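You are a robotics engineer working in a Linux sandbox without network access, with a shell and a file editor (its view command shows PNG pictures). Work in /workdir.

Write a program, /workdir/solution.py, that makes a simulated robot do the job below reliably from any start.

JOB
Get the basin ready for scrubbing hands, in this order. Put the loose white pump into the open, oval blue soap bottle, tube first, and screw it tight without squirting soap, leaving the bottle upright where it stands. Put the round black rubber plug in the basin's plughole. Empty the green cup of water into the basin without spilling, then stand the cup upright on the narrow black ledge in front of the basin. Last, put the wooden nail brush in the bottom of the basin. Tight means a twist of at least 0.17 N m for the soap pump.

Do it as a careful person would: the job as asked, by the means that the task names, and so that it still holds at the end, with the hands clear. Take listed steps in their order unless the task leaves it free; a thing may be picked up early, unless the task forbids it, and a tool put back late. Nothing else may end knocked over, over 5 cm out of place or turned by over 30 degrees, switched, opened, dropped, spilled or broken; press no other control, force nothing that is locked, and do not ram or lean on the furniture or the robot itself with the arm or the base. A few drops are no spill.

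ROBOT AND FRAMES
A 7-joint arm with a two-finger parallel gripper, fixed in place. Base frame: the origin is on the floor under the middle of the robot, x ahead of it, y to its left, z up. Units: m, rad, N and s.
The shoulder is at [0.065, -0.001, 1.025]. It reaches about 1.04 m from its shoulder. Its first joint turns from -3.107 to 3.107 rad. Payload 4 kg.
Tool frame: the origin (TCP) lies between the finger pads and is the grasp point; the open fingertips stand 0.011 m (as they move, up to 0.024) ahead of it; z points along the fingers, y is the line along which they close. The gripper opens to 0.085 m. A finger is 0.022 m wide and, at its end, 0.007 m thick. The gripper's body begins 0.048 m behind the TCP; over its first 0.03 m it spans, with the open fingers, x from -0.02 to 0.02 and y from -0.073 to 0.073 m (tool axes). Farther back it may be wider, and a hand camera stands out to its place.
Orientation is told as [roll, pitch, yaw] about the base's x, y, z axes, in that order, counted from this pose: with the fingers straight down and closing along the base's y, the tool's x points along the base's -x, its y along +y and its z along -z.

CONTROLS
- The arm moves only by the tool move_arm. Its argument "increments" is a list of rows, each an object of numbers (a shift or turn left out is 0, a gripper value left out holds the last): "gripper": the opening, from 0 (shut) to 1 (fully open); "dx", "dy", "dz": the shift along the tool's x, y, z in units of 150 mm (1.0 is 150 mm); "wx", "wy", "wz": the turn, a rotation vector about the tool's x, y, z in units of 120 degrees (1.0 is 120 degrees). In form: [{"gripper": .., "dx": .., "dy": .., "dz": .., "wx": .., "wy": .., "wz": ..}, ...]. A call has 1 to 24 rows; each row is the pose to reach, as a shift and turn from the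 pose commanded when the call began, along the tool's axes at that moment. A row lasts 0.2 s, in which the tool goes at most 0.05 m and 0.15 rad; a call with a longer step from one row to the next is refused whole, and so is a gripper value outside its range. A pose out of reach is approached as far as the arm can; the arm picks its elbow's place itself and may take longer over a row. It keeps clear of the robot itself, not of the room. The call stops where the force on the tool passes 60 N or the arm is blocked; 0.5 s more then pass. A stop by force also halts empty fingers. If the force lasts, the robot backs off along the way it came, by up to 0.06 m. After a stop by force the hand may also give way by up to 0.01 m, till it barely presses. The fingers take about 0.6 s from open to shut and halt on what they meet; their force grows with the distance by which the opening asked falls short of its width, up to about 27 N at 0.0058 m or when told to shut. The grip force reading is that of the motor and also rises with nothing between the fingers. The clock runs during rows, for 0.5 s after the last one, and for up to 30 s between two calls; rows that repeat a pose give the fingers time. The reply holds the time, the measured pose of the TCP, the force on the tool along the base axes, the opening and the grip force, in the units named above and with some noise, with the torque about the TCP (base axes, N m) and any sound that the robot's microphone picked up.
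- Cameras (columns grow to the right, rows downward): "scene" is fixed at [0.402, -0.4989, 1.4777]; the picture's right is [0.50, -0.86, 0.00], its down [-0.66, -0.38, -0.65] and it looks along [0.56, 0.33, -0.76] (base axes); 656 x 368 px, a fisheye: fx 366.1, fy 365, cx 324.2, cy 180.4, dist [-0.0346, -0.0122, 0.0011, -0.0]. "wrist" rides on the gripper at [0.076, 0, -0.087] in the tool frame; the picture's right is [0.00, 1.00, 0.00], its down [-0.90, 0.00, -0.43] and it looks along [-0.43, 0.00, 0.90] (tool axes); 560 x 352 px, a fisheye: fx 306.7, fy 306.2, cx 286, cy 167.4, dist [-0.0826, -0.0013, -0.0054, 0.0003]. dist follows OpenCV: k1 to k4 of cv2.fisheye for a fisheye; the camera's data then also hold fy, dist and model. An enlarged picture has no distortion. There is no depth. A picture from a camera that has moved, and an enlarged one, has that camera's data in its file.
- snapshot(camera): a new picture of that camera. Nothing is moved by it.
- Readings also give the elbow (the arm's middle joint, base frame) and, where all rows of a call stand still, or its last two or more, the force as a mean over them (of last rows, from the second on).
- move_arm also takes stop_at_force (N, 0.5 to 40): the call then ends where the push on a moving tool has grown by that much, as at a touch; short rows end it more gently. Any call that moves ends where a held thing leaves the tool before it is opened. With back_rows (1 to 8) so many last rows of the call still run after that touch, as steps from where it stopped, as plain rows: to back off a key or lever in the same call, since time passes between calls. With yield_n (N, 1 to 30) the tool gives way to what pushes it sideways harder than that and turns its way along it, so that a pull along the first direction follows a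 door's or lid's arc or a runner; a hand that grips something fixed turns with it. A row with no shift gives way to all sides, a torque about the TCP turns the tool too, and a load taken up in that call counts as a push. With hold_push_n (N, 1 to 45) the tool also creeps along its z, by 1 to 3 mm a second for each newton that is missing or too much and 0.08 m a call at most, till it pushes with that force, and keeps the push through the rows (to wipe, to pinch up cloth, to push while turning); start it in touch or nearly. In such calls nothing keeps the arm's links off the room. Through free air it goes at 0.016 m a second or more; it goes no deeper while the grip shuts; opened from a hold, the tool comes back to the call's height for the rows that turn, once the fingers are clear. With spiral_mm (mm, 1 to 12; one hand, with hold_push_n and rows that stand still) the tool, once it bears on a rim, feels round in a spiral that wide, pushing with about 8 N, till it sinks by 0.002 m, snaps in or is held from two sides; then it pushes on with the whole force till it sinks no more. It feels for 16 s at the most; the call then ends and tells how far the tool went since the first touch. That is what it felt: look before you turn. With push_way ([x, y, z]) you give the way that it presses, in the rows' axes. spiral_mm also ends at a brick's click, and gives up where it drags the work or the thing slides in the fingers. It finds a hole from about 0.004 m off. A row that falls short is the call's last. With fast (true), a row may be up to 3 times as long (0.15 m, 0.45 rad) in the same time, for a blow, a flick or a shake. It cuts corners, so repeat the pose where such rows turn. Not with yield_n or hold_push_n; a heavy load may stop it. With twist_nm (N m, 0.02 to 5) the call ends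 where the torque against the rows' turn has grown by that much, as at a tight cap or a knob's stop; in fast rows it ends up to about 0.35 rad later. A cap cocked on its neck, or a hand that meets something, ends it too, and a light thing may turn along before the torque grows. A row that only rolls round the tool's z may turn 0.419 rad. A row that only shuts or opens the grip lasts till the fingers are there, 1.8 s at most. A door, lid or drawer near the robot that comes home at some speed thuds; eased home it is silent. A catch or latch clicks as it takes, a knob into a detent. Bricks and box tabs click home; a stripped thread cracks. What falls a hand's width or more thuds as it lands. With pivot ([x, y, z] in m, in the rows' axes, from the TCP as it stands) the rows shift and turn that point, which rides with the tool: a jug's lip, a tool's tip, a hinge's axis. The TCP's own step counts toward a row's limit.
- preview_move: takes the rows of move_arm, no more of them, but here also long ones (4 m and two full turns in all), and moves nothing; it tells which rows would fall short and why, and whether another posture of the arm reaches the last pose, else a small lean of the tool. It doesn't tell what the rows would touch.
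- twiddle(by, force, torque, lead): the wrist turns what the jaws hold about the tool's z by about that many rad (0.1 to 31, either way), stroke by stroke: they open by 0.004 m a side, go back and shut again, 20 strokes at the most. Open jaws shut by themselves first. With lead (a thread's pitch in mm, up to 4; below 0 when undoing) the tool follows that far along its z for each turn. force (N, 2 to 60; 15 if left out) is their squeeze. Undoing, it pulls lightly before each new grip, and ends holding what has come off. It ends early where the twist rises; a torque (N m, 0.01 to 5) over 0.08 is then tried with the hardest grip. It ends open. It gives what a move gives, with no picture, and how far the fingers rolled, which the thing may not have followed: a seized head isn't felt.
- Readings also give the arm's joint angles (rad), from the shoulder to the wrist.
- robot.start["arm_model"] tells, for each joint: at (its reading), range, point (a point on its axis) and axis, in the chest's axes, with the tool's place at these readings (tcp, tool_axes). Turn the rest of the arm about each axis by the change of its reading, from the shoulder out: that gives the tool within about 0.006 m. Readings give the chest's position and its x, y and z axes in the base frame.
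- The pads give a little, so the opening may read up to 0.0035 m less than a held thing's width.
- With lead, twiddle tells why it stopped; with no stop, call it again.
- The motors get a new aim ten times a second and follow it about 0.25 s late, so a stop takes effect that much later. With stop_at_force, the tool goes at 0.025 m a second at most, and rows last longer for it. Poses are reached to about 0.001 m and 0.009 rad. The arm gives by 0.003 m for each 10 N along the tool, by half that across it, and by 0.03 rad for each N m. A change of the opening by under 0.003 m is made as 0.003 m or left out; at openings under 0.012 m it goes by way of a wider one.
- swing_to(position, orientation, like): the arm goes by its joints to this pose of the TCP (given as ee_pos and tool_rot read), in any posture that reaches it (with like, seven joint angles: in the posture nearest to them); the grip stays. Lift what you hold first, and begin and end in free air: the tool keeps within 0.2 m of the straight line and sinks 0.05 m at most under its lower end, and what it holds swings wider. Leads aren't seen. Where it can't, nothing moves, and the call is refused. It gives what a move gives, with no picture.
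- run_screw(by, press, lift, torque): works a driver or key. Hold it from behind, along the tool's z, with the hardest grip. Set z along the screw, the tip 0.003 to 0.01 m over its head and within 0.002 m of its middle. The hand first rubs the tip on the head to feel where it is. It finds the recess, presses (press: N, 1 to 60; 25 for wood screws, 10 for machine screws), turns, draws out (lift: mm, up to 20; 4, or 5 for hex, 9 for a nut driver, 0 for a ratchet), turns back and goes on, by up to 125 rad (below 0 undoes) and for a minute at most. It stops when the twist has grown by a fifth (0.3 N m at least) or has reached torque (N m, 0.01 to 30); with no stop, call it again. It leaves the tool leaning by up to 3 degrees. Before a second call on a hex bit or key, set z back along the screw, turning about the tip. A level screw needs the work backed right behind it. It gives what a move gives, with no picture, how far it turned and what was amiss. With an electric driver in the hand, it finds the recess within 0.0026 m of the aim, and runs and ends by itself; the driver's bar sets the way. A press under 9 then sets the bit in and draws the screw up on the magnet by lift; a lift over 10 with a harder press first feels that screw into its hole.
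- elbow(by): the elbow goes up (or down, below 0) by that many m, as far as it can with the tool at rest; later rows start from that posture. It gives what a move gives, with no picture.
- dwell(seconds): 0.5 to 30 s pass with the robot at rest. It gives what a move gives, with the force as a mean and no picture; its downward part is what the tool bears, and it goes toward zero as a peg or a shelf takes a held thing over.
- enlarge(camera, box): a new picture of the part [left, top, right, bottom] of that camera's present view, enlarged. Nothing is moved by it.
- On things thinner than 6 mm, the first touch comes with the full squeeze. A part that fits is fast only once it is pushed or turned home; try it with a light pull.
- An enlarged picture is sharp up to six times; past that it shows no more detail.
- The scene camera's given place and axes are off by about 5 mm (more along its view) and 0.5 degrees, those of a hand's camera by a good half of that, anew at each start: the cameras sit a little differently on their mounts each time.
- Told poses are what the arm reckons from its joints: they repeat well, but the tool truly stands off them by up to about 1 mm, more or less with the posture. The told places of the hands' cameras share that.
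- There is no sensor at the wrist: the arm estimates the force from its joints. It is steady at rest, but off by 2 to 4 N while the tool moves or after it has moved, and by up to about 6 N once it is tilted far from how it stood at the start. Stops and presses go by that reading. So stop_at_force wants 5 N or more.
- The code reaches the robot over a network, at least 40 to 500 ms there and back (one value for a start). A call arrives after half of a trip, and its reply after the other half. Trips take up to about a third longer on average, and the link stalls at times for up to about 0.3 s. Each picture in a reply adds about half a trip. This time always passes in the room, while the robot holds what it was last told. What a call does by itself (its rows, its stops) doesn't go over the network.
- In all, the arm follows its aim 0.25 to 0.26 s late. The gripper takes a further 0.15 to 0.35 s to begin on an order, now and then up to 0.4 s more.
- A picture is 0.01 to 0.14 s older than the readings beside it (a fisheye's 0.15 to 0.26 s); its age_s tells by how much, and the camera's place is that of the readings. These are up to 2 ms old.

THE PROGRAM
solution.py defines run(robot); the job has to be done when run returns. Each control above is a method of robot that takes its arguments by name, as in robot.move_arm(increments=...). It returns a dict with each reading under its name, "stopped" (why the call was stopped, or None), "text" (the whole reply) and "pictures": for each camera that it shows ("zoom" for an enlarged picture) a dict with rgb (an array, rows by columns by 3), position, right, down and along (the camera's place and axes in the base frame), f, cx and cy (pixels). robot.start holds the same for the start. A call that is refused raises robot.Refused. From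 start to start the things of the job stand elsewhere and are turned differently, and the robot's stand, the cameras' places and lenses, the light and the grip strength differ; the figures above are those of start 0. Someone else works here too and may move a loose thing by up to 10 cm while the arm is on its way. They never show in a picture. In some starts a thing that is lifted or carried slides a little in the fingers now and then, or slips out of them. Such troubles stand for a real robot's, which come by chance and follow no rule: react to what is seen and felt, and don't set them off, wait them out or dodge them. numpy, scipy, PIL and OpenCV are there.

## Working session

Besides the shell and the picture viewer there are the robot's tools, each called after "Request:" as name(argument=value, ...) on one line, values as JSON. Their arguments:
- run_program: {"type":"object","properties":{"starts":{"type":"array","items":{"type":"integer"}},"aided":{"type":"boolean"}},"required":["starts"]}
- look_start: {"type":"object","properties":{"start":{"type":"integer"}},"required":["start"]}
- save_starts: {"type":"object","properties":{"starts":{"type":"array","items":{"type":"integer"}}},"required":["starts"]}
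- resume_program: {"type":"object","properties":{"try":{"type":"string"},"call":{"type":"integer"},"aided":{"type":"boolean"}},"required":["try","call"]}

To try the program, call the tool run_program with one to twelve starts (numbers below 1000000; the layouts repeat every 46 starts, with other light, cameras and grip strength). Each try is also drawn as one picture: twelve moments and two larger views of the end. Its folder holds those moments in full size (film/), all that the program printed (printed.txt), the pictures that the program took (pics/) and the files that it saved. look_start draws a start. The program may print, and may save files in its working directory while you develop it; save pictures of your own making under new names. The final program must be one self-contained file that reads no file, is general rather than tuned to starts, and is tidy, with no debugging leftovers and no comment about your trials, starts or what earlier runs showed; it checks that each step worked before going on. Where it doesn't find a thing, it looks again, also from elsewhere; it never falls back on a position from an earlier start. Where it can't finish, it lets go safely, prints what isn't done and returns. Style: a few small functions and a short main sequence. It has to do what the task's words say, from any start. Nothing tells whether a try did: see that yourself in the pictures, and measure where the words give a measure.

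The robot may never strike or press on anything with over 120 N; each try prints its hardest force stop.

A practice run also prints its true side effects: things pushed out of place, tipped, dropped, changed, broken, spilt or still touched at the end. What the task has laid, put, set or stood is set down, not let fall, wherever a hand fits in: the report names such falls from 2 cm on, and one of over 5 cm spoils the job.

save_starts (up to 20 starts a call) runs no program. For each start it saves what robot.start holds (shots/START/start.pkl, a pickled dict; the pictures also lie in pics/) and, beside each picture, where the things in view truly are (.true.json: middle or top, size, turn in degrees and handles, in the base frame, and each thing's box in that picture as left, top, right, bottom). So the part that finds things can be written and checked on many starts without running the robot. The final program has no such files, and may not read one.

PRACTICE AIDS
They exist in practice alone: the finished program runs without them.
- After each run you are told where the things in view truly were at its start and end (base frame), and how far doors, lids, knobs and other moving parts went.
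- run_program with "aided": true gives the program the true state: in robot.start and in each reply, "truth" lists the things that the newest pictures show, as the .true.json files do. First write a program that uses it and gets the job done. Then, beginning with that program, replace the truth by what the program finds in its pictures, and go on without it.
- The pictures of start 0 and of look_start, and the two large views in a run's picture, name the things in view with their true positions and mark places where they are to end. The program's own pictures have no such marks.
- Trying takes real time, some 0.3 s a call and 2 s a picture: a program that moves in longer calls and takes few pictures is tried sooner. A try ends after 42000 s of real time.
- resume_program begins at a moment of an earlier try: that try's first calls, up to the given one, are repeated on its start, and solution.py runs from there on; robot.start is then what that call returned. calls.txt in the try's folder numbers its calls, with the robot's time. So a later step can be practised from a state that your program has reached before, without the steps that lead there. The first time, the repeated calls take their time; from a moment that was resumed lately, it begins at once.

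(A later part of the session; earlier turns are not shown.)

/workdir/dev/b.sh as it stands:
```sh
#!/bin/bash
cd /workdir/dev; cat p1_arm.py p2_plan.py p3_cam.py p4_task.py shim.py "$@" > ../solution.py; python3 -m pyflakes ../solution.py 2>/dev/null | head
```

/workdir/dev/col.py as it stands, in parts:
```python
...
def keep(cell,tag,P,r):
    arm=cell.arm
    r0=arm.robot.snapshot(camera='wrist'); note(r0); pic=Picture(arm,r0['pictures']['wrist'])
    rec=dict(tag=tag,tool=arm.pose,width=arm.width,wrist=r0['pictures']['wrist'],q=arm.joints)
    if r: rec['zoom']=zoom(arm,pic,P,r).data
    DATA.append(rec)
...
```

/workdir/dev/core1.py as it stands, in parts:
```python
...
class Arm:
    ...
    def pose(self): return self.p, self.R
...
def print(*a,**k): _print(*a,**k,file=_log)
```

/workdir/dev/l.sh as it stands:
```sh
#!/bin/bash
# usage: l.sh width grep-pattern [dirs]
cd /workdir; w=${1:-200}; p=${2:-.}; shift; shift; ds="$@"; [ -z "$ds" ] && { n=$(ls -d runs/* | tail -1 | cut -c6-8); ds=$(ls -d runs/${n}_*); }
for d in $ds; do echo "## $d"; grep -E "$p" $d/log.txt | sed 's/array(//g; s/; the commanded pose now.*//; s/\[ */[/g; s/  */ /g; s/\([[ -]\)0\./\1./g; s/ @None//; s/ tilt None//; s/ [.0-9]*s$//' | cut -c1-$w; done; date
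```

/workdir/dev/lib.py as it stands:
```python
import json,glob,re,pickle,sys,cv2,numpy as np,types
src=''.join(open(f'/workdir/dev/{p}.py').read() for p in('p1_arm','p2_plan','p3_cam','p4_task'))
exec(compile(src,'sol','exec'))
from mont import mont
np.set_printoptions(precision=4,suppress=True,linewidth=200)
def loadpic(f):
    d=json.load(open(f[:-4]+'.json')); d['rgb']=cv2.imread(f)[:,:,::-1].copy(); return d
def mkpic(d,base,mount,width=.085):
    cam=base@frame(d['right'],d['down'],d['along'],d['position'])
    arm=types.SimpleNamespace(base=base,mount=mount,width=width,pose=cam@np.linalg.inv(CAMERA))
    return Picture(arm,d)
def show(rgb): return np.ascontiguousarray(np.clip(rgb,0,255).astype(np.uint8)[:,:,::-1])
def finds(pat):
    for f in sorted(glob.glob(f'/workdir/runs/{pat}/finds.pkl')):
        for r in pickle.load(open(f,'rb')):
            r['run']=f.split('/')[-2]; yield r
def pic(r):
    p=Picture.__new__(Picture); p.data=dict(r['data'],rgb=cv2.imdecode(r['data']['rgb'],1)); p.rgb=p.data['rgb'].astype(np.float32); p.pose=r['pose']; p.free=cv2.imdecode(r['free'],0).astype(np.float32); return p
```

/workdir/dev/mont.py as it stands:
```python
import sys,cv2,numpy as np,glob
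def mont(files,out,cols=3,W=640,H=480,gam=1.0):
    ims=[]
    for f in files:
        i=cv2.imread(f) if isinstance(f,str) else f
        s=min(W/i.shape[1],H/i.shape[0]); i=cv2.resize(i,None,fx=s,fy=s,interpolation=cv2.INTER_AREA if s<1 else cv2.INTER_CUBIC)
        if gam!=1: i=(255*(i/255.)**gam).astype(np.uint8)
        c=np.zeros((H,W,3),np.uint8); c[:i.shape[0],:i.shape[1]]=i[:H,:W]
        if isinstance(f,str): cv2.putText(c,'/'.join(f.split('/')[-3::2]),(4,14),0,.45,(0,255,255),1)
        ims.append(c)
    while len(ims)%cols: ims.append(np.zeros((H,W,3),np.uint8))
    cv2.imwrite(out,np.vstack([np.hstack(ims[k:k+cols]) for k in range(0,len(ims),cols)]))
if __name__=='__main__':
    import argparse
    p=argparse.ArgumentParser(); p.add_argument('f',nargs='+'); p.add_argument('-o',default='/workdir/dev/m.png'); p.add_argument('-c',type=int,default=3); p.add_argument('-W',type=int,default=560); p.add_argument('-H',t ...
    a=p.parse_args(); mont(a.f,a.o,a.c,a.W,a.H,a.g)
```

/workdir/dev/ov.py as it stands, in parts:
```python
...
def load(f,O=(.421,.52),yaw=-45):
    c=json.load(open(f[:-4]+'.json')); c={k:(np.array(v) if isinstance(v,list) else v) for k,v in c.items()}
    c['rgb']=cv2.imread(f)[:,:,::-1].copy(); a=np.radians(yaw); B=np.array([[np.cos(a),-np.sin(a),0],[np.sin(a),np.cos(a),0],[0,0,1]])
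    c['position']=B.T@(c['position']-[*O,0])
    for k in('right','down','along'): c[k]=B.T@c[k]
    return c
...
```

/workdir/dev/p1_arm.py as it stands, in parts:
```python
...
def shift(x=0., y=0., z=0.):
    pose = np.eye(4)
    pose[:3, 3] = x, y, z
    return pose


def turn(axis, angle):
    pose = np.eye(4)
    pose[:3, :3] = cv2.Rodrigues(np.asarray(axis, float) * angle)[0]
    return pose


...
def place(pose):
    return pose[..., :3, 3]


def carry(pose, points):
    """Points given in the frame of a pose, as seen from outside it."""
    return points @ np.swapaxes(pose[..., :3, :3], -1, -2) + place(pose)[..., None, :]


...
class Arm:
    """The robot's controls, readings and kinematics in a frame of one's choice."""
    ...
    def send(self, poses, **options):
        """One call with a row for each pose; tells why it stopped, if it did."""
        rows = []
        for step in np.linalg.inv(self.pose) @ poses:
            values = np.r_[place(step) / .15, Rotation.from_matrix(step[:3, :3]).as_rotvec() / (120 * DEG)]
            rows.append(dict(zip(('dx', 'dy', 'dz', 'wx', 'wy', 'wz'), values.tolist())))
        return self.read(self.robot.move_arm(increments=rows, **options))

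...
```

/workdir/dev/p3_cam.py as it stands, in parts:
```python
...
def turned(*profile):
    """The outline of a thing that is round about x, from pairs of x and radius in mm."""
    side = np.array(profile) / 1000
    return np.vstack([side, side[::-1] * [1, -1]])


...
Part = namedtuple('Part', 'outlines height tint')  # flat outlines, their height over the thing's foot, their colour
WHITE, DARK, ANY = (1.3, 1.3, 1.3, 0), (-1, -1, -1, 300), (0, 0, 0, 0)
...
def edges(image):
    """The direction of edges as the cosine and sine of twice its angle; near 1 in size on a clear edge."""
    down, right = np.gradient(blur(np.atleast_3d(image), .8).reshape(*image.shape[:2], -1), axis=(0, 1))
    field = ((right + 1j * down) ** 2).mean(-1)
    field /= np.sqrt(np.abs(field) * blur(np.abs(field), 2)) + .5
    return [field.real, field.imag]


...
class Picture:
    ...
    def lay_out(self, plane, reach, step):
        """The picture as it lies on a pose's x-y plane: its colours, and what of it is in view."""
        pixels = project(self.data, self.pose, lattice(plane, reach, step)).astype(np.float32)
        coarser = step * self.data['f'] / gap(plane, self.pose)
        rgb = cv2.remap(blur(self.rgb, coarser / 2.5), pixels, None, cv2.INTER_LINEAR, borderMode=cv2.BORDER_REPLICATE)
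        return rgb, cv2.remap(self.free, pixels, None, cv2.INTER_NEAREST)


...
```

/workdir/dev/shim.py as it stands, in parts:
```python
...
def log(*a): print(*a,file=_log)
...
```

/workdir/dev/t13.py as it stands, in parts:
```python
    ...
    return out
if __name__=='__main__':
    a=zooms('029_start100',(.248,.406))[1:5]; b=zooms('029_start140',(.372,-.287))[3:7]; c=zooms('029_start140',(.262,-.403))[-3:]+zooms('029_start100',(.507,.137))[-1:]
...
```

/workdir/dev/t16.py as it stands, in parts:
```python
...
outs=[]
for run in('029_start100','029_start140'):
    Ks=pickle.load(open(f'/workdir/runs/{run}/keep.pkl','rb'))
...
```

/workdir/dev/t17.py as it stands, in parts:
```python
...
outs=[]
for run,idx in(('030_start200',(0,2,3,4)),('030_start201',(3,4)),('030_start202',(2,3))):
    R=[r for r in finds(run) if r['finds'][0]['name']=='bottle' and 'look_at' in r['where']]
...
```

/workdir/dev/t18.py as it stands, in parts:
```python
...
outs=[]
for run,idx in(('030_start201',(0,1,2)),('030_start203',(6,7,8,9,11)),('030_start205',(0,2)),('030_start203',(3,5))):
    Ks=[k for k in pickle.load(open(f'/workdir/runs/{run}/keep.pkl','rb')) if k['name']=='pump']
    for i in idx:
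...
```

View /workdir/dev/m.png

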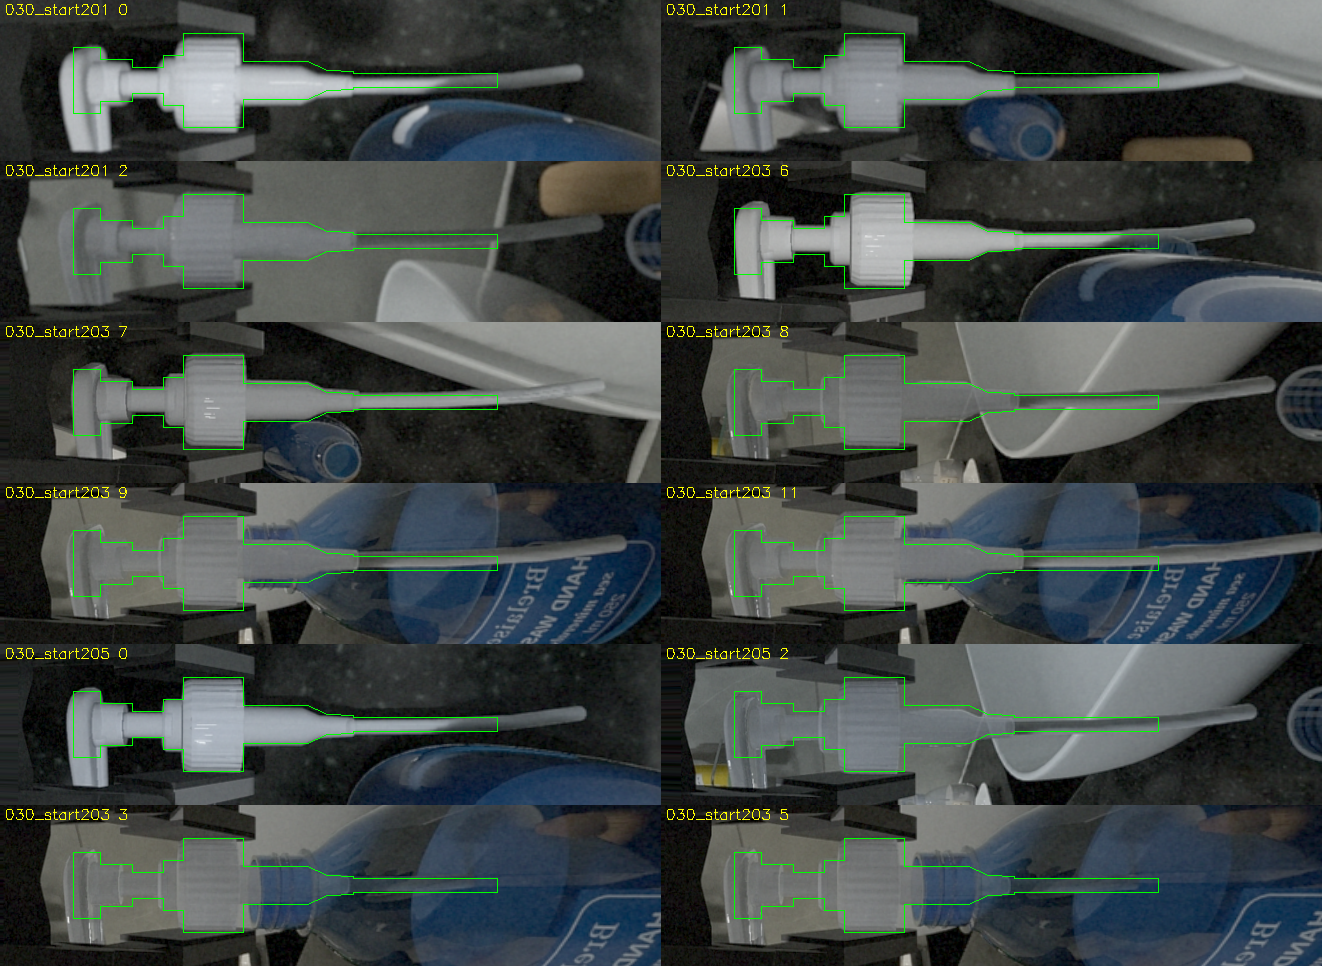

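```bash
cd /workdir/dev && cat > x1.py <<'EOF'

def run(robot):
    arm=Arm(robot); P=arm.pose.copy(); print(place(P))
    out=[]
    for y in np.arange(-3,3.1,1):
        for x in np.arange(-3,3.1,1)*(1 if int(y)%2 else -1):
            Q=shift(x/1000,y/1000)@P
            arm.send(np.array([shift(z=-.002)@Q]*2)); a=place(arm.pose)-place(P); f0=arm.force.copy()
            arm.send(np.array([shift(z=-.005)@Q,shift(z=-.008)@Q,shift(z=-.008)@Q])); b=place(arm.pose)-place(P); f=arm.force-f0
            r=robot.snapshot(camera='wrist') if x in(3,) else {}
            tr=[(t['name'][:9],t['centre']) for t in r.get('truth',[]) if t['name'] in('soap pump','blue soap bottle')]
            log((x,y),(a*1000).round(1),(b*1000).round(1),f.round(1),tr or '')
            arm.send(np.array([shift(z=P[2,3]-arm.pose[2,3])@arm.pose]))
EOF
./b.sh x1.py
```

```text
(no output)
```

Request:
resume_program(try="runs/030_start203", call=57, aided=true)

```text
start 203: the program ran to its end; ended at 234 s after 154 calls; force stops 0; side effects: soap bottle/cap is still touched; picture: runs/031_start203/film.png
truly, at the start (base frame, m): blue soap bottle middle [0.324, 0.405, 0.805], turned -51.0 degrees; rubber basin plug middle [0.421, 0.282, 0.763], turned -137.0 degrees; plughole top [0.49, 0.585, 0.772], turned -45.0 degrees; plastic cup middle [0.612, 0.156, 0.794], turned 29.0 degrees; white basin middle [0.492, 0.591, 0.808], turned -45.0 degrees; basin ledge top [0.319, 0.419, 0.744], turned -45.0 degrees; nail brush middle [0.205, 0.477, 0.761], turned 149.0 degrees; basin top [0.492, 0.591, 0.78], turned -45.0 degrees; soap pump middle [0.37, 0.391, 0.758], turned 26.0 degrees; soap pump head middle [0.399, 0.314, 0.755], slid to -0.0 (shut 0.0, open 0.011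)
truly, at the end (base frame, m): blue soap bottle middle [0.325, 0.408, 0.805], turned -51.0 degrees; rubber basin plug middle [0.421, 0.282, 0.763], turned -137.0 degrees; plughole top [0.49, 0.585, 0.772], turned -45.0 degrees; plastic cup middle [0.612, 0.156, 0.794], turned 29.0 degrees; white basin middle [0.492, 0.591, 0.808], turned -45.0 degrees; basin ledge top [0.319, 0.419, 0.744], turned -45.0 degrees; nail brush middle [0.205, 0.477, 0.761], turned 149.0 degrees; basin top [0.492, 0.591, 0.78], turned -45.0 degrees; soap pump middle [0.328, 0.411, 0.826], turned 10.0 degrees; soap pump head middle [0.329, 0.402, 0.909], slid to -0.0 (shut 0.0, open 0.011); tap knob middle [0.568, 0.661, 1.034], turned to 0.0 degrees (shut 0.0, open 90.0)
truly, parts that move: soap pump head slides from 0 (shut) to 11 (open) mm: -0 at the start, -0 to -0 on the way, -0 at the end; tap knob turns from 0 (shut) to 90 (open) degrees: 0 at the start, 0 to 0 on the way, 0 at the end
[0.3137 0.4082 0.8877]
```

```bash
cd /workdir/dev && ./l.sh 200 '^\(' | sed 's/np.float64//g'
```

```text
## runs/031_start203
((-3.0), (-3.0)) [-3.3 -3. -2. ] [-3.3 -3.1 -6. ] [-.9 -1.1 4.5] 
((-2.0), (-3.0)) [-2.1 -2.8 -2.3] [-2.1 -3.3 -6.2] [. -.8 6.3] 
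((-1.0), (-3.0)) [-1.5 -3.3 -1.6] [-.8 -2.9 -8.3] [.7 . .4] 
((0.0), (-3.0)) [.2 -2.9 -2.1] [-.2 -3. -8.1] [1. -.8 -.3] 
((1.0), (-3.0)) [1. -3. -2.] [1.1 -2.7 -6.2] [.1 -1.6 5.3] 
((2.0), (-3.0)) [1.5 -2.7 -2. ] [2.5 -3.5 -6.2] [-.2 -.3 5.2] 
((3.0), (-3.0)) [2.8 -2.3 -2.1] [2.9 -2.9 -6.2] [-1.1 -1. 5. ] [('blue soap', [.324, .405, .805]), ('soap pump', [.328, .405, .826])]
((3.0), (-2.0)) [3.3 -2.2 -2.2] [3. -2.1 -6. ] [-.2 -.6 4.5] [('blue soap', [.325, .405, .805]), ('soap pump', [.328, .405, .826])]
((2.0), (-2.0)) [1.8 -2.4 -1.8] [2.2 -1.7 -5.7] [-1.8 -1.1 5.9] 
((1.0), (-2.0)) [1.2 -1.7 -1.6] [.7 -1.6 -5.5] [. 1. 5.6] 
((-.0), (-2.0)) [.6 -2. -2.5] [-.7 -2.3 -8. ] [.3 -.4 .5] 
((-1.0), (-2.0)) [-1.2 -2.3 -2.6] [-1.1 -1.8 -7.8] [.7 -.2 1.1] 
((-2.0), (-2.0)) [-2.2 -2. -2.5] [-2.3 -1.9 -5.5] [.1 . 4.5] 
((-3.0), (-2.0)) [-2.3 -2. -2.5] [-3.6 -2. -5.5] [.8 -.7 5.9] 
((-3.0), (-1.0)) [-3.1 -1.4 -1.7] [-3.1 -.3 -5.2] [.2 -.1 7.5] 
((-2.0), (-1.0)) [-2. -1.1 -1.7] [-1.8 -1.1 -5.3] [-.8 -.9 6.6] 
((-1.0), (-1.0)) [-.9 -1.2 -2.4] [-.8 -.5 -5.5] [.4 -.8 5.7] 
((0.0), (-1.0)) [-.1 -1.5 -1.7] [-.2 -.4 -5.2] [-.5 -.5 7.6] 
((1.0), (-1.0)) [1.2 -1.2 -2.2] [.9 -.7 -5.2] [-.3 -.2 6.9] 
((2.0), (-1.0)) [1.9 -.7 -2.6] [1.9 -.8 -5.4] [-.9 -1.4 6.4] 
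((3.0), (-1.0)) [3.1 -.4 -1.7] [2.9 -1.5 -5. ] [-.4 -1.8 7.5] [('blue soap', [.325, .405, .805]), ('soap pump', [.328, .406, .826])]
((3.0), (0.0)) [2.7 .5 -1.6] [3.1 -.2 -5. ] [-1.5 .3 6.3] [('blue soap', [.325, .406, .805]), ('soap pump', [.328, .407, .826])]
((2.0), (0.0)) [2.7 .5 -2.1] [1.8 -.4 -4.9] [-1.1 .7 6.8] 
((1.0), (0.0)) [.6 -.3 -1.5] [1.6 .3 -4.7] [-1. -.3 9.7] 
((-.0), (0.0)) [-.6 .2 -1.1] [-.2 .1 -5. ] [-1. -1.7 9.6] 
((-1.0), (0.0)) [-.2 . -1.8] [-1.5 -.2 -4.9] [-.1 -1.3 7.6] 
((-2.0), (0.0)) [-1.3 -.2 -1.7] [-2.1 -.1 -4.7] [-1.5 -2.3 7.7] 
((-3.0), (0.0)) [-3.1 . -1.6] [-2.9 -.1 -4.7] [-.5 -.2 9.1] 
((-3.0), (1.0)) [-2.8 .9 -1.8] [-2.7 .8 -4.6] [-.3 .3 8.3] 
((-2.0), (1.0)) [-2.3 1.5 -1.4] [-2.3 1.2 -4.7] [-1.3 -.9 7.2] 
((-1.0), (1.0)) [-.7 .7 -1.2] [-.1 1. -4.8] [.9 -.6 7. ] 
((0.0), (1.0)) [.1 1. -1.3] [.2 1.2 -4.6] [-.7 -.8 7.2] 
((1.0), (1.0)) [1.2 .9 -1.5] [1.3 1.1 -4.4] [-.4 .3 7.6] 
((2.0), (1.0)) [2. 1.3 -1.4] [2.1 1.1 -4.4] [-.8 .4 8.9] 
((3.0), (1.0)) [2.9 1. -1.9] [3.2 .6 -4.4] [-.2 -1. 6.1] [('blue soap', [.325, .406, .805]), ('soap pump', [.328, .408, .826])]
((3.0), (2.0)) [2.5 2.8 -1.8] [3.1 1.8 -4.3] [-1.8 -.8 8.9] [('blue soap', [.325, .407, .805]), ('soap pump', [.328, .409, .826])]
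((2.0), (2.0)) [3. 2.3 -.9] [1.8 1.9 -4.5] [. -1.5 10.9] 
((1.0), (2.0)) [.7 1.6 -1.6] [.4 2.1 -4.3] [-.9 -2.4 9.5] 
((-.0), (2.0)) [.4 2.3 -2.5] [.4 1.8 -4.2] [-1. .2 6.9] 
((-1.0), (2.0)) [-1.7 1.8 -2.1] [-.6 2.4 -4.5] [-.8 -2.3 8.9] 
((-2.0), (2.0)) [-1.9 2.4 -1.5] [-1.9 2.1 -4.3] [-.4 -.7 8.7] 
((-3.0), (2.0)) [-3.1 1.9 -1.8] [-2.9 2.1 -4.4] [-.7 -.3 8.9] 
((-3.0), (3.0)) [-2.9 3. -1.2] [-2.5 2.5 -4.5] [-.4 -1.2 8.8] 
((-2.0), (3.0)) [-2.1 2.8 -1.1] [-2.2 3. -4.5] [-1.4 -1.9 9.6] 
((-1.0), (3.0)) [-.2 3.1 -1.8] [-1.7 3. -4.5] [1.9 .1 7.7] 
((0.0), (3.0)) [-.2 3.1 -1.3] [.5 3.1 -4. ] [-.9 -1.2 8.9] 
((1.0), (3.0)) [1.4 4. -2.1] [1.3 2.4 -4. ] [.9 .7 8.7] 
((2.0), (3.0)) [2.2 3.4 -1.9] [2.5 2.6 -4.3] [.5 .5 6.4] 
((3.0), (3.0)) [2.6 2.6 -2.1] [2.6 3.2 -4.1] [-1. -1.9 8.1] [('blue soap', [.325, .408, .805]), ('soap pump', [.328, .411, .826])]
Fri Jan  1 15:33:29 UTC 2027
```

```bash
cd /workdir/dev && cat > t19.py <<'EOF'
from lib import *
import time
MID=shift(0,0,.0145)
def truth(k):
    c=place(k['base']@shift(*k['true']['pump']['centre'])); h=place(k['base']@shift(*k['true']['head']['centre']))
    P=np.linalg.inv(k['tool']@k['hold']@MID); c,h=carry(P,np.array([c,h]))
    return c*1000,h*1000
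def slid(b,tip): return shift(-.0345,0,b)@turn(Y,-(tip-b)/.11)@shift(.0345)
MASK=Part([turned((-83,13),(-66,13),(-66,9),(-50,9),(-47,17),(-22,17),(-22,8),(0,8),(7,5),(50,6),(80,9))],0,ANY)
def estimate(ref,cur,k0,k,step=.0004):
    reach=(int(.1/step),int(.025/step))
    rgb,_=ref.lay_out(k0['tool']@k0['hold']@MID,reach,step)
    body=np.zeros(rgb.shape[:2],np.uint8); cv2.fillPoly(body,[np.round(MASK.outlines[0]/step+reach).astype(np.int32)],1)
    m=int(.008/step); T=[(e*body)[m//2:-m//2,m:-m].astype(np.float32) for e in edges(rgb)]
    bs=np.arange(-8,8.1,1)/1000; ts=np.arange(-16,16.1,1)/1000; S=np.zeros((len(bs),len(ts))); A=S.copy()
    for i,b in enumerate(bs):
        for j,t in enumerate(ts):
            rgb,_=cur.lay_out(k['tool']@k['hold']@MID@slid(b,t),reach,step)
            s=sum(cv2.matchTemplate(e.astype(np.float32),t_,cv2.TM_CCORR) for e,t_ in zip(edges(rgb),T))/sum((t_**2).sum() for t_ in T)
            S[i,j]=s.max(); A[i,j]=(np.unravel_index(s.argmax(),s.shape)[1]-m)*step
    i,j=np.unravel_index(S.argmax(),S.shape)
    return S,bs[i]*1000,ts[j]*1000,A[i,j]*1000
if __name__=='__main__':
  outs=[]
  for run,pairs in(('030_start201',((0,1),(0,2),(3,5))),('030_start203',((0,2),(6,7),(6,8))),('030_start205',((0,2),)),('030_start200',((0,2),)),('030_start202',((0,2),)),('030_start204',((0,2),)),('029_start100',((0,2),)),('029_start140',((2,4),))):
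    Ks=[k for k in pickle.load(open(f'/workdir/runs/{run}/keep.pkl','rb')) if k['name']=='pump']
    for i,j in pairs:
        k0,k=Ks[i],Ks[j]; t0=time.time()
        S,b,t,a=estimate(*[mkpic(q['zoom'],q['base'],q['mount'],q['width']) for q in(k0,k)],k0,k)
        (c0,h0),(c,h)=truth(k0),truth(k); dc,dh=c-c0,h-h0; th=(dc[2]-dh[2])/82
        print(run,i,j,'S %.2f'%S.max(),'est a %.1f b %.1f tip %.1f'%(a,b,t),' true a %.1f b %.1f tip %.1f'%((dc[0]+dh[0])/2,dc[2]-47*th,dc[2]+63*th),'%.1fs'%(time.time()-t0))
        outs.append(cv2.applyColorMap(cv2.resize((255*np.clip(1-(S.max()-S)/.15,0,1)).astype(np.uint8),None,fx=12,fy=12,interpolation=0),cv2.COLORMAP_JET))
  mont(outs,'m.png',4,400,210)
EOF
python3 t19.py
```

```text
030_start201 0 1 S 0.72 est a 0.4 b 0.0 tip 2.0  true a 0.1 b -0.3 tip 1.1 9.2s
030_start201 0 2 S 0.46 est a -0.8 b 0.0 tip 0.0  true a 1.0 b 2.8 tip 8.9 9.4s
030_start201 3 5 S 0.45 est a -0.4 b 0.0 tip 0.0  true a 0.3 b 0.2 tip 1.1 9.0s
030_start203 0 2 S 0.54 est a -2.0 b -1.0 tip -1.0  true a 0.2 b 0.7 tip -0.2 9.3s
030_start203 6 7 S 0.65 est a -1.6 b -1.0 tip 5.0  true a -0.7 b -0.7 tip 4.9 9.4s
030_start203 6 8 S 0.49 est a -3.2 b -1.0 tip 6.0  true a 0.2 b 1.5 tip 11.3 9.1s
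030_start205 0 2 S 0.51 est a -1.2 b -1.0 tip -1.0  true a -2.8 b 1.4 tip 4.4 8.9s
030_start200 0 2 S 0.53 est a -1.6 b 0.0 tip -1.0  true a 0.3 b 0.2 tip 1.2 9.1s
030_start202 0 2 S 0.58 est a -1.2 b -1.0 tip -2.0  true a -1.8 b -0.2 tip -0.8 8.9s
030_start204 0 2 S 0.41 est a -1.2 b -1.0 tip 0.0  true a -0.3 b -0.3 tip -2.1 9.0s
029_start100 0 2 S 0.53 est a -2.0 b 0.0 tip 0.0  true a 0.2 b 0.5 tip 0.1 9.0s
029_start140 2 4 S 0.56 est a -2.0 b 0.0 tip -1.0  true a 0.6 b 0.1 tip -0.4 9.2s
```

View /workdir/dev/m.png

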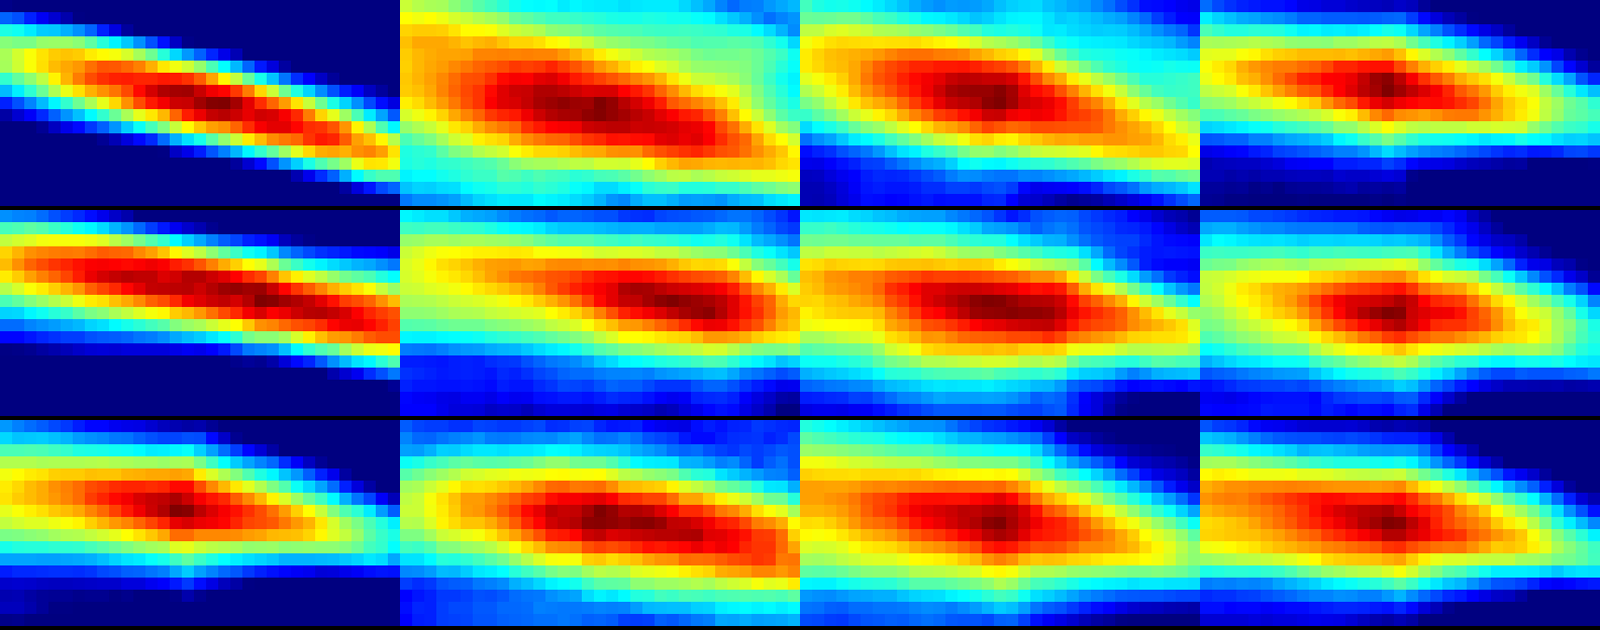

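```bash
cd /workdir/dev && cat > t20.py <<'EOF'
from lib import *
from t19 import truth,MID
PATCH=[(-.074,.008,.011),(-.057,.008,.008),(-.045,.005,.011),(-.025,.005,.011),(-.003,.012,.008),(.073,.010,.010)]
def shifts(ref,cur,plane0,plane,step=.0002):
    out=[]
    for s,l,w in PATCH:
        r=(int(l/step),int(w/step)); m=(int((.016 if s>0.05 else .006)/step),int((.004 if s>.05 else .001)/step))
        T=edges(ref.lay_out(plane0@shift(s),r,step)[0]); I=edges(cur.lay_out(plane@shift(s),(r[0]+m[0],r[1]+m[1]),step)[0])
        S=cv2.matchTemplate(np.dstack(I).astype(np.float32),np.dstack(T).astype(np.float32),cv2.TM_CCORR_NORMED)
        i,j=np.unravel_index(S.argmax(),S.shape); out.append(((j-m[0])*step*1000,S.max()))
    return np.array(out)
outs=[]
for run,pairs in(('030_start201',((0,1),(0,2),(3,5))),('030_start203',((0,2),(6,7),(6,8))),('030_start205',((0,2),)),('030_start200',((0,2),)),('030_start202',((0,2),)),('030_start204',((0,2),)),('029_start100',((0,2),)),('029_start140',((2,4),))):
    Ks=[k for k in pickle.load(open(f'/workdir/runs/{run}/keep.pkl','rb')) if k['name']=='pump']
    for i,j in pairs:
        k0,k=Ks[i],Ks[j]; p0,p=[mkpic(q['zoom'],q['base'],q['mount'],q['width']) for q in(k0,k)]
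        plane0=k0['tool']@k0['hold']@MID; plane=p.pose@np.linalg.inv(p0.pose)@plane0
        o=shifts(p0,p,plane0,plane)
        k['tool']=plane@np.linalg.inv(k['hold']@MID)
        (c0,h0),(c,h)=truth(k0),truth(k); dc,dh=c-c0,h-h0; th=(dc[2]-dh[2])/82
        print(run,i,j,o[:,0].round(1),o[:,1].round(2),' true a %.1f b %.1f tip %.1f'%((dc[0]+dh[0])/2,dc[2]-47*th,dc[2]+63*th),k['true']['pump']['tilt'],carry(np.linalg.inv(plane0),place(p0.pose)[None]).round(3))
        if j==2 or j==8:
          outs+=[show(255*(q.lay_out(pl,(330,60),.0003)[0]/255)**.6) for q,pl in((p0,plane0),(p,plane))]
mont([np.vstack(outs[i:i+2]) for i in range(0,len(outs),2)],'m.png',2,661,250)
EOF
python3 t20.py
```

```text
030_start201 0 1 [  0.    0.    0.    0.    0.2 -15. ] [0.69 0.79 0.68 0.69 0.56 0.28]  true a -0.3 b 0.1 tip 1.5 90 [[-0.021 -0.001  0.129]]
030_start201 0 2 [-0.4 -0.4 -0.8  0.   1.6  6. ] [0.39 0.4  0.17 0.29 0.35 0.24]  true a 1.3 b 3.1 tip 9.1 2 [[-0.021 -0.001  0.129]]
030_start201 3 5 [-0.2  0.  -0.2 -0.2 -0.6  0. ] [0.38 0.38 0.19 0.31 0.36 0.26]  true a 0.5 b 0.4 tip 1.4 0 [[-0.02  -0.003  0.129]]
030_start203 0 2 [ 0.   0.   0.   0.2 -0.4  0. ] [0.35 0.39 0.38 0.34 0.32 0.35]  true a 2.1 b 2.1 tip 1.0 1 [[-0.043  0.001  0.129]]
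030_start203 6 7 [-0.6 -0.8 -1.2 -1.6 -0.4 13.4] [0.51 0.65 0.59 0.6  0.57 0.33]  true a -0.5 b -0.3 tip 5.2 93 [[-0.043  0.001  0.129]]
030_start203 6 8 [-0.6 -0.8 -1.2 -1.4  0.   9.4] [0.32 0.33 0.35 0.39 0.32 0.34]  true a 2.1 b 2.4 tip 12.2 5 [[-0.043  0.001  0.129]]
030_start205 0 2 [-1.4 -1.6 -1.6 -1.6 -0.4  3.2] [0.34 0.44 0.34 0.36 0.31 0.34]  true a -3.1 b 2.3 tip 5.1 2 [[-0.042  0.002  0.129]]
030_start200 0 2 [0.  0.  0.  0.2 0.  0. ] [0.36 0.42 0.33 0.35 0.39 0.33]  true a 2.1 b 0.2 tip 1.1 0 [[-0.043 -0.001  0.129]]
030_start202 0 2 [0.  0.  0.  0.2 0.  0.2] [0.47 0.53 0.45 0.49 0.39 0.41]  true a -0.5 b 1.4 tip 0.8 0 [[-0.043  0.     0.127]]
030_start204 0 2 [ 0.  -0.2  0.   0.2 -0.4  0. ] [0.28 0.28 0.23 0.29 0.29 0.26]  true a 0.7 b 0.2 tip -1.7 1 [[-0.041 -0.004  0.127]]
029_start100 0 2 [ 0.   0.   0.   0.2 -1.2  0. ] [0.43 0.47 0.34 0.37 0.36 0.43]  true a 2.3 b 0.5 tip 0.1 0 [[-0.041  0.002  0.127]]
029_start140 2 4 [ 0.   0.   0.   0.2 -0.4  0. ] [0.43 0.46 0.49 0.55 0.48 0.43]  true a 2.6 b 0.5 tip -0.1 1 [[-0.041  0.005  0.122]]
```

View /workdir/dev/m.png

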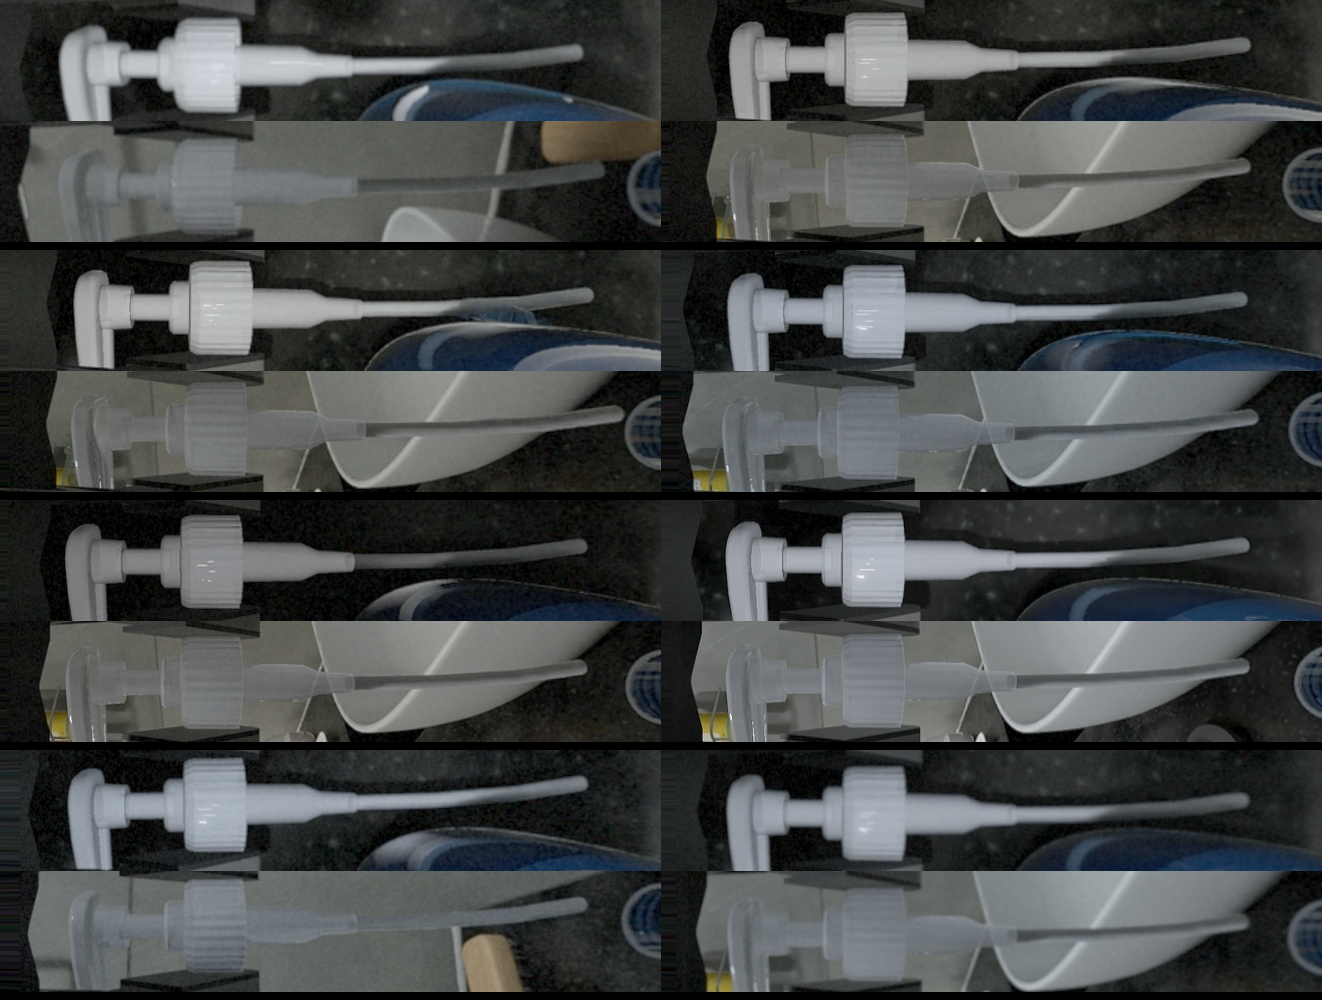

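```bash
cd /workdir/dev && for s in 201 205; do ./l.sh 260 . runs/030_start$s | sed -n '/===== put_brush/,$p' | head -24; done; ./l.sh 100 '^  W' runs/030_start20?
```

```text
===== put_brush [2.9993 .6092 -3.0048]
m swing<travel<go_over<surve 553.4 [.1699 -.2719 1.0832] q [.3 -. -.1 1.8 -.1 1.1 .4] F [1. -1. 1.] w .0852 .0 
m grip<go_over<survey 555.0 [.1699 -.2718 1.083 ] q [.3 -. -.1 1.8 -.1 1.1 .4] F [1. -1. 1.] w .0 25.6 
 f survey brush .80 [-.1367 -.2298] -18 off 297.7 err [-2.4 -.5] 3 z .761 tilt 0
m swing<travel<go_over<look_ 561.0 [-.1101 -.2454 .8772] q [1. .4 . 2.2 -.9 .4 1.7] F [1. . .] w .0 25.5 
m grip<go_over<look_at<locat 562.6 [-.1099 -.2448 .877 ] q [1. .4 . 2.2 -.9 .4 1.7] F [1. -. .] w .0852 .1 
 f look_at<locate<take<put_br brush .80 [-.1345 -.2313] -21 off 2.7 err [-.2 -2. ] 0 z .761 tilt 0
m reach<travel<take<put_brus 565.3 [-.0794 -.2458 .97 ] q [1. .1 .2 2.1 -.6 .7 1.4] F [1. . -1.] w .0852 .1 
m swing<travel<take<put_brus 570.8 [-.0803 -.2763 .9696] q [1.6 .1 . 2.2 .8 .8 -.2] F [1. -2. -1.] w .0852 .0 
m reach<travel<take<put_brus 572.2 [-.1302 -.2774 .8923] q [1.6 .4 -.1 2.2 1.1 .7 -.7] F [2. -1. -.] w .0852 .1 
m grip<take<put_brush 573.4 [-.13 -.2774 .8924] q [1.6 .4 -.1 2.2 1.1 .7 -.7] F [2. -1. -.] w .0523 .1 
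 f still_there<take<put_brush brush .84 [-.1332 -.2308] -21 off 1.4 err [1.1 -1.4] 0 z .761 tilt 0
m take<put_brush 576.7 [-.1307 -.2767 .8328] q [1.7 .5 -.1 2.3 1.4 .6 -1. ] F [1. -1. -1.] w .0523 .0 
 f still_there<take<put_brush brush .79 [-.1329 -.2298] -21 off 2.2 err [1.5 -.5] 0 z .761 tilt 0
m take<put_brush 578.9 [-.1249 -.2607 .8074] q [1.6 .6 -. 2.3 1.5 .6 -1.1] F [1. -1. .] w .0523 .0 
 f still_there<take<put_brush brush .15 [-.1217 -.2541] -15 off 26.1 err [66.4 -74.2] 6 z .761 tilt 0
m grip<take<put_brush 580.0 [-.1246 -.2607 .8074] q [1.6 .6 -. 2.3 1.5 .6 -1.1] F [1. -1. .] w .0523 .1 
m take<put_brush 581.6 [-.1303 -.2766 .8923] q [1.6 .4 -.2 2.2 1.1 .7 -.7] F [1. -1. -1.] w .0523 .0 
m reach<travel<go_over<look_ 582.9 [-.0799 -.2769 .9707] q [1.4 .1 -.2 2.2 .9 .8 -.3] F [2. -1. -.] w .0523 .0 
m swing<travel<go_over<look_ 585.6 [-.0797 -.2631 .9702] q [1.3 .1 -.1 2.2 .5 .6 -.9] F [1. -1. -2.] w .0523 .1 
m reach<travel<go_over<look_ 586.8 [-.1351 -.2626 .8769] q [1.6 .3 .2 2.3 .8 .3 -1.4] F [2. -1. -1.] w .0523 .1 
m grip<go_over<look_at<locat 588.2 [-.1353 -.2624 .8767] q [1.6 .3 .2 2.3 .8 .3 -1.4] F [2. -. -.] w .0852 .1 
 f look_at<locate<take<put_br brush .33 [-.1536 -.1959] -24 off 40.3 err [34.5 -16. ] -3 z .761 tilt 0
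m reach<travel<go_over<surve 592.3 [.1711 -.2741 1.0829] q [.8 -.1 .4 1.8 -.1 1.1 .4] F [2. -1. -.] w .0852 .2 
===== put_brush [-1.4409 -1.2375 -.9989]
m swing<travel<go_over<surve 519.1 [.1698 -.2716 1.0832] q [.6 . . 1.7 -.1 1.1 .2] F [-. -1. 1.] w .0853 .0 
m grip<go_over<survey 521.6 [.1699 -.2716 1.0833] q [.6 . . 1.7 -.1 1.1 .2] F [-. -1. 1.] w .0 29.3 
 f survey brush .90 [-.1828 -.2158] -30 off 345.9 err [-2.2 2.1] -2 z .761 tilt 0
m swing<travel<go_over<look_ 526.6 [-.1562 -.2313 .9368] q [1.2 .4 . 1.9 -.5 .6 1.1] F [1. -. -2.] w .0 29.2 
m grip<go_over<look_at<locat 528.2 [-.1557 -.2312 .9368] q [1.2 .4 . 1.9 -.5 .6 1.1] F [1. -1. -1.] w .0853 .0 
 f look_at<locate<take<put_br brush .87 [-.1795 -.2179] -28 off 4.0 err [1.1 -.1] -0 z .761 tilt 0
m reach<travel<take<put_brus 532.1 [.0191 -.2309 1.04 ] q [.8 .2 .1 1.7 -.5 1. 1.4] F [-1. -1. -1.] w .0853 .0 
m swing<travel<take<put_brus 545.7 [.0204 -.2617 1.0398] q [1.2 -.1 -. 2.2 .6 .5 -2.8] F [-. 1. -1.] w .0853 .0 
m reach<travel<take<put_brus 549.1 [-.0421 -.2614 .9946] q [2.4 .1 1.1 2.2 .6 .4 -3. ] F [2. -. -2.] w .0853 .0 ["out of reach, approached as far as the arm can: row 3 (row 3: the arm would meet the robot's body; short by .031 m and .0 rad)"]
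m reach<travel<take<put_brus 549.9 [-.0416 -.2615 .9947] q [2.4 .1 1.1 2.2 .6 .4 -3. ] F [2. -. -2.] w .0853 .1 ["out of reach, approached as far as the arm can: row 1 (row 1: the arm would meet the robot's body; short by .035 m and .0 rad)"]
m reach<travel<take<put_brus 550.8 [-.0416 -.2615 .9947] q [2.4 .1 1.1 2.2 .6 .4 -3. ] F [2. -. -2.] w .0853 .1 ["out of reach, approached as far as the arm can: row 1 (row 1: the arm would meet the robot's body; short by .035 m and .0 rad)"]
m reach<travel<take<put_brus 551.6 [-.0416 -.2615 .9947] q [2.4 .1 1.1 2.2 .6 .4 -3. ] F [2. -. -2.] w .0853 .0 ["out of reach, approached as far as the arm can: row 1 (row 1: the arm would meet the robot's body; short by .035 m and .0 rad)"]
!! the arm could not get to its place reach<travel<take<put_brus
m press<free_hand 552.8 [-.0416 -.2614 .9917] q [2.3 .1 1. 2.2 .6 .4 -3.1] F [1. 1. -1.] w .0853 .0 
m grip<let_go<free_hand 553.6 [-.0418 -.2614 .9918] q [2.3 .1 1. 2.2 .6 .4 -3.1] F [1. 1. -1.] w .0853 .1 
m let_go<free_hand 555.4 [-.0419 -.2786 1.0243] q [3. .2 1.8 2.2 .3 .5 -2.7] F [. 2. -2.] w .0853 .0 
m swing<travel<go_over<surve 564.7 [.1702 -.2713 1.0829] q [.8 . .2 1.7 -.1 1.1 .2] F [. -1. -.] w .0853 .1 
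m grip<go_over<survey 566.3 [.1704 -.2723 1.0826] q [.8 . .2 1.7 -.1 1.1 .2] F [. -1. .] w .0 33.6 
 f survey brush .90 [-.1828 -.2158] -30 off 345.9 err [-2.2 2.1] -2 z .761 tilt 0
m swing<travel<go_over<look_ 570.9 [-.1565 -.2313 .9362] q [1.1 .4 -. 1.9 -.5 .6 1. ] F [-. -2. 1.] w .0 34.4 
m grip<go_over<look_at<locat 572.5 [-.1563 -.2312 .937 ] q [1.1 .4 -. 1.8 -.5 .6 1. ] F [1. -2. -.] w .0853 .1 
 f look_at<locate<take<put_br brush .83 [-.1795 -.218 ] -28 off 4.0 err [1.1 -.1] -0 z .761 tilt 0
m reach<travel<take<put_brus 575.8 [.021 -.2317 1.0393] q [.7 .2 . 1.8 -.5 1. 1.3] F [-1. -2. -1.] w .0853 .3 
## runs/030_start200
## runs/030_start201
 W [8.865 17.0667 8.4809]
## runs/030_start202
 W [13.0588 23.3821 13.3523]
## runs/030_start203
## runs/030_start204
 W [16.0754 30.6087 18.7323]
## runs/030_start205
 W [15.4311 28.4785 16.9879]
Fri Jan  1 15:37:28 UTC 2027
```

```bash
cd /workdir/dev && cat tab.py | head -30; cat t3.py; grep -h "out of reach" ../runs/02[6-9]*/log.txt ../runs/030*/log.txt | sed 's/\(m [a-z_<]*\).*row [0-9]*: \([a-z '"'"']*\).*/\1 \2/' | sort | uniq -c; ./l.sh 260 . runs/030_start201 | sed -n '/===== put_brush/,$p' | grep -B3 -m1 "out of"
```

```text
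import pickle,json,numpy as np,os
np.set_printoptions(precision=3,suppress=True,linewidth=200)
def truth(s):
    T={}
    for c in('scene','wrist'):
        for t in json.load(open(f'/workdir/shots/{s}/pics/000_{c}.true.json'))['things']: T[t['name']]=t
    return T
if __name__=='__main__':
  names=set()
  for s in range(48):
    if not os.path.exists(f'shots/{s}'): continue
    d=pickle.load(open(f'shots/{s}/start.pkl','rb'))
    T=truth(s); names|=set(T)
    def f(n):
        if n not in T: return '-'
        t=T[n]; p=t.get('centre',t.get('top'))
        return '%.3f,%.3f,%.3f/%d'%(*p,t['yaw'])
    print(s,'ee',np.array(d['ee_pos']),'basin',f('white basin'),'bot',f('blue soap bottle'),'pump',f('soap pump'),'plug',f('rubber basin plug'),'cup',f('plastic cup'),'brush',f('nail brush'))
  print(names)
import pickle,sys,time
exec(''.join(open('/workdir/dev/'+f).read() for f in('p1_arm.py','p2_plan.py','p3_cam.py','p4_task.py')))
np.set_printoptions(precision=2,suppress=True,linewidth=200)
from tab import truth
class Rb: pass
NAMES={'blue soap bottle':'bottle','rubber basin plug':'plug','plastic cup':'cup','nail brush':'brush'}
def cell_for(s):
    r=Rb(); r.start=pickle.load(open(f'/workdir/shots/{s}/start.pkl','rb')); c=Cell(r); T=truth(s)
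    b=T['white basin']; c.arm.set_frame(shift(*b['centre'][:2])@turn(Z,b['yaw']*DEG))
    for k,n in NAMES.items():
        if k in T: c.things[n]=c.arm.base@shift(*T[k]['centre'][:2],TOP)@turn(Z,T[k]['yaw']*DEG)
    c.things['bottle']=shift(.013,-.25,TOP)@turn(Z,-6*DEG)
    c.things['pump']=shift(.056,-.227,TOP)@turn(Z,161*DEG)@shift(-.0125); c.things['plughole']=shift(.003,-.006,.772)
    return c
class Done(Exception): pass
def desc(T):
    z=T[:3,2]; return 'h%d t%d'%(np.arctan2(T[1,0],T[0,0])/DEG%360,np.arccos(-z[2])/DEG)
def take(cell,name,grasps,costs,opening,widths,uses):
    try:
        g=plan_grasp(cell,name,grasps,costs,opening,uses); hold=np.linalg.inv(g)
        m=[cell.rate([approach(cell.things[name]@g)],width=opening,ignore=[name])[0]]+[cell.rate(u(hold),width=opening,ignore=[name]).max() for u in uses]
        raise Done("%s %s"%(desc(cell.things[name]@g),(np.array(m)*10).astype(int)))
    except Trouble:
        raise Done('NONE %.2f'%cell.rate([approach(cell.things[name]@g) for g in grasps],width=opening,ignore=[name]).max())
def zz(*a): pass
if __name__=='__main__':
  Cell.travel=lambda *a:None
  for s in (map(int,sys.argv[1:]) if sys.argv[1:] else range(46)):
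    c=cell_for(s); out=[]; t=time.time()
    for step,n in((insert_pump,'pump'),(put_plug,'plug'),(empty_cup,'cup'),(put_brush,'brush')):
        try: step(c)
        except Done as e: out.append(str(e))
        c.things.pop(n)
    print(s,' | '.join(out),'%.0fs'%(time.time()-t))
def why(c,path,**how):
    a=c.arm; P=np.array(path); q,sp=a.postures(P); room=c.room(P,q,**how); sl=np.minimum(q-a.limits[:,0],a.limits[:,1]-q)
    B=hand_balls(how.get('width',.085)); H=carry(P,B[:,:3]); d=c.clearance(H,how.get('ignore',()))-B[:,3]; k=np.unravel_index(d.argmin(),d.shape)
    return 'room %.3f@%d (hand %.3f ball %s at %s) slack %.2f j%d j6 %.2f spare %.3f'%(room.min(),room.argmin(),d.min(),(B[k[1],:3]*1000).astype(int),H[k],sl.min(),sl.min(0).argmin()+1,q[:,5].min(),sp.min())
      1 m let_go<free_hand joint 
      5 m reach<travel<take<put_brus joint 
     27 m reach<travel<take<put_brus the arm would meet the robot's body
 f look_at<locate<take<put_br brush .79 [-.1879 -.1821] -22 off 3.5 err [.2 -2.3] -1 z .761 tilt 0
m reach<travel<take<put_brus 603.0 [-.0793 -.1989 1.0407] q [.9 .2 . 1.8 -.5 1. 1.2] F [2. . -1.] w .0852 .1 
m swing<travel<take<put_brus 615.5 [-.0795 -.2328 1.0402] q [1.2 -.1 -.1 2.2 .6 .5 -2.8] F [1. -. .] w .0852 .0 
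m reach<travel<take<put_brus 617.2 [-.0981 -.2321 1.0086] q [1.2 . -.2 2.2 .7 .5 -3.1] F [2. 2. -2.] w .0852 .1 ['out of reach, approached as far as the arm can: row 2 (row 2: joint 7 at its end (1 is at the shoulder); short by .033 m and .01']
```

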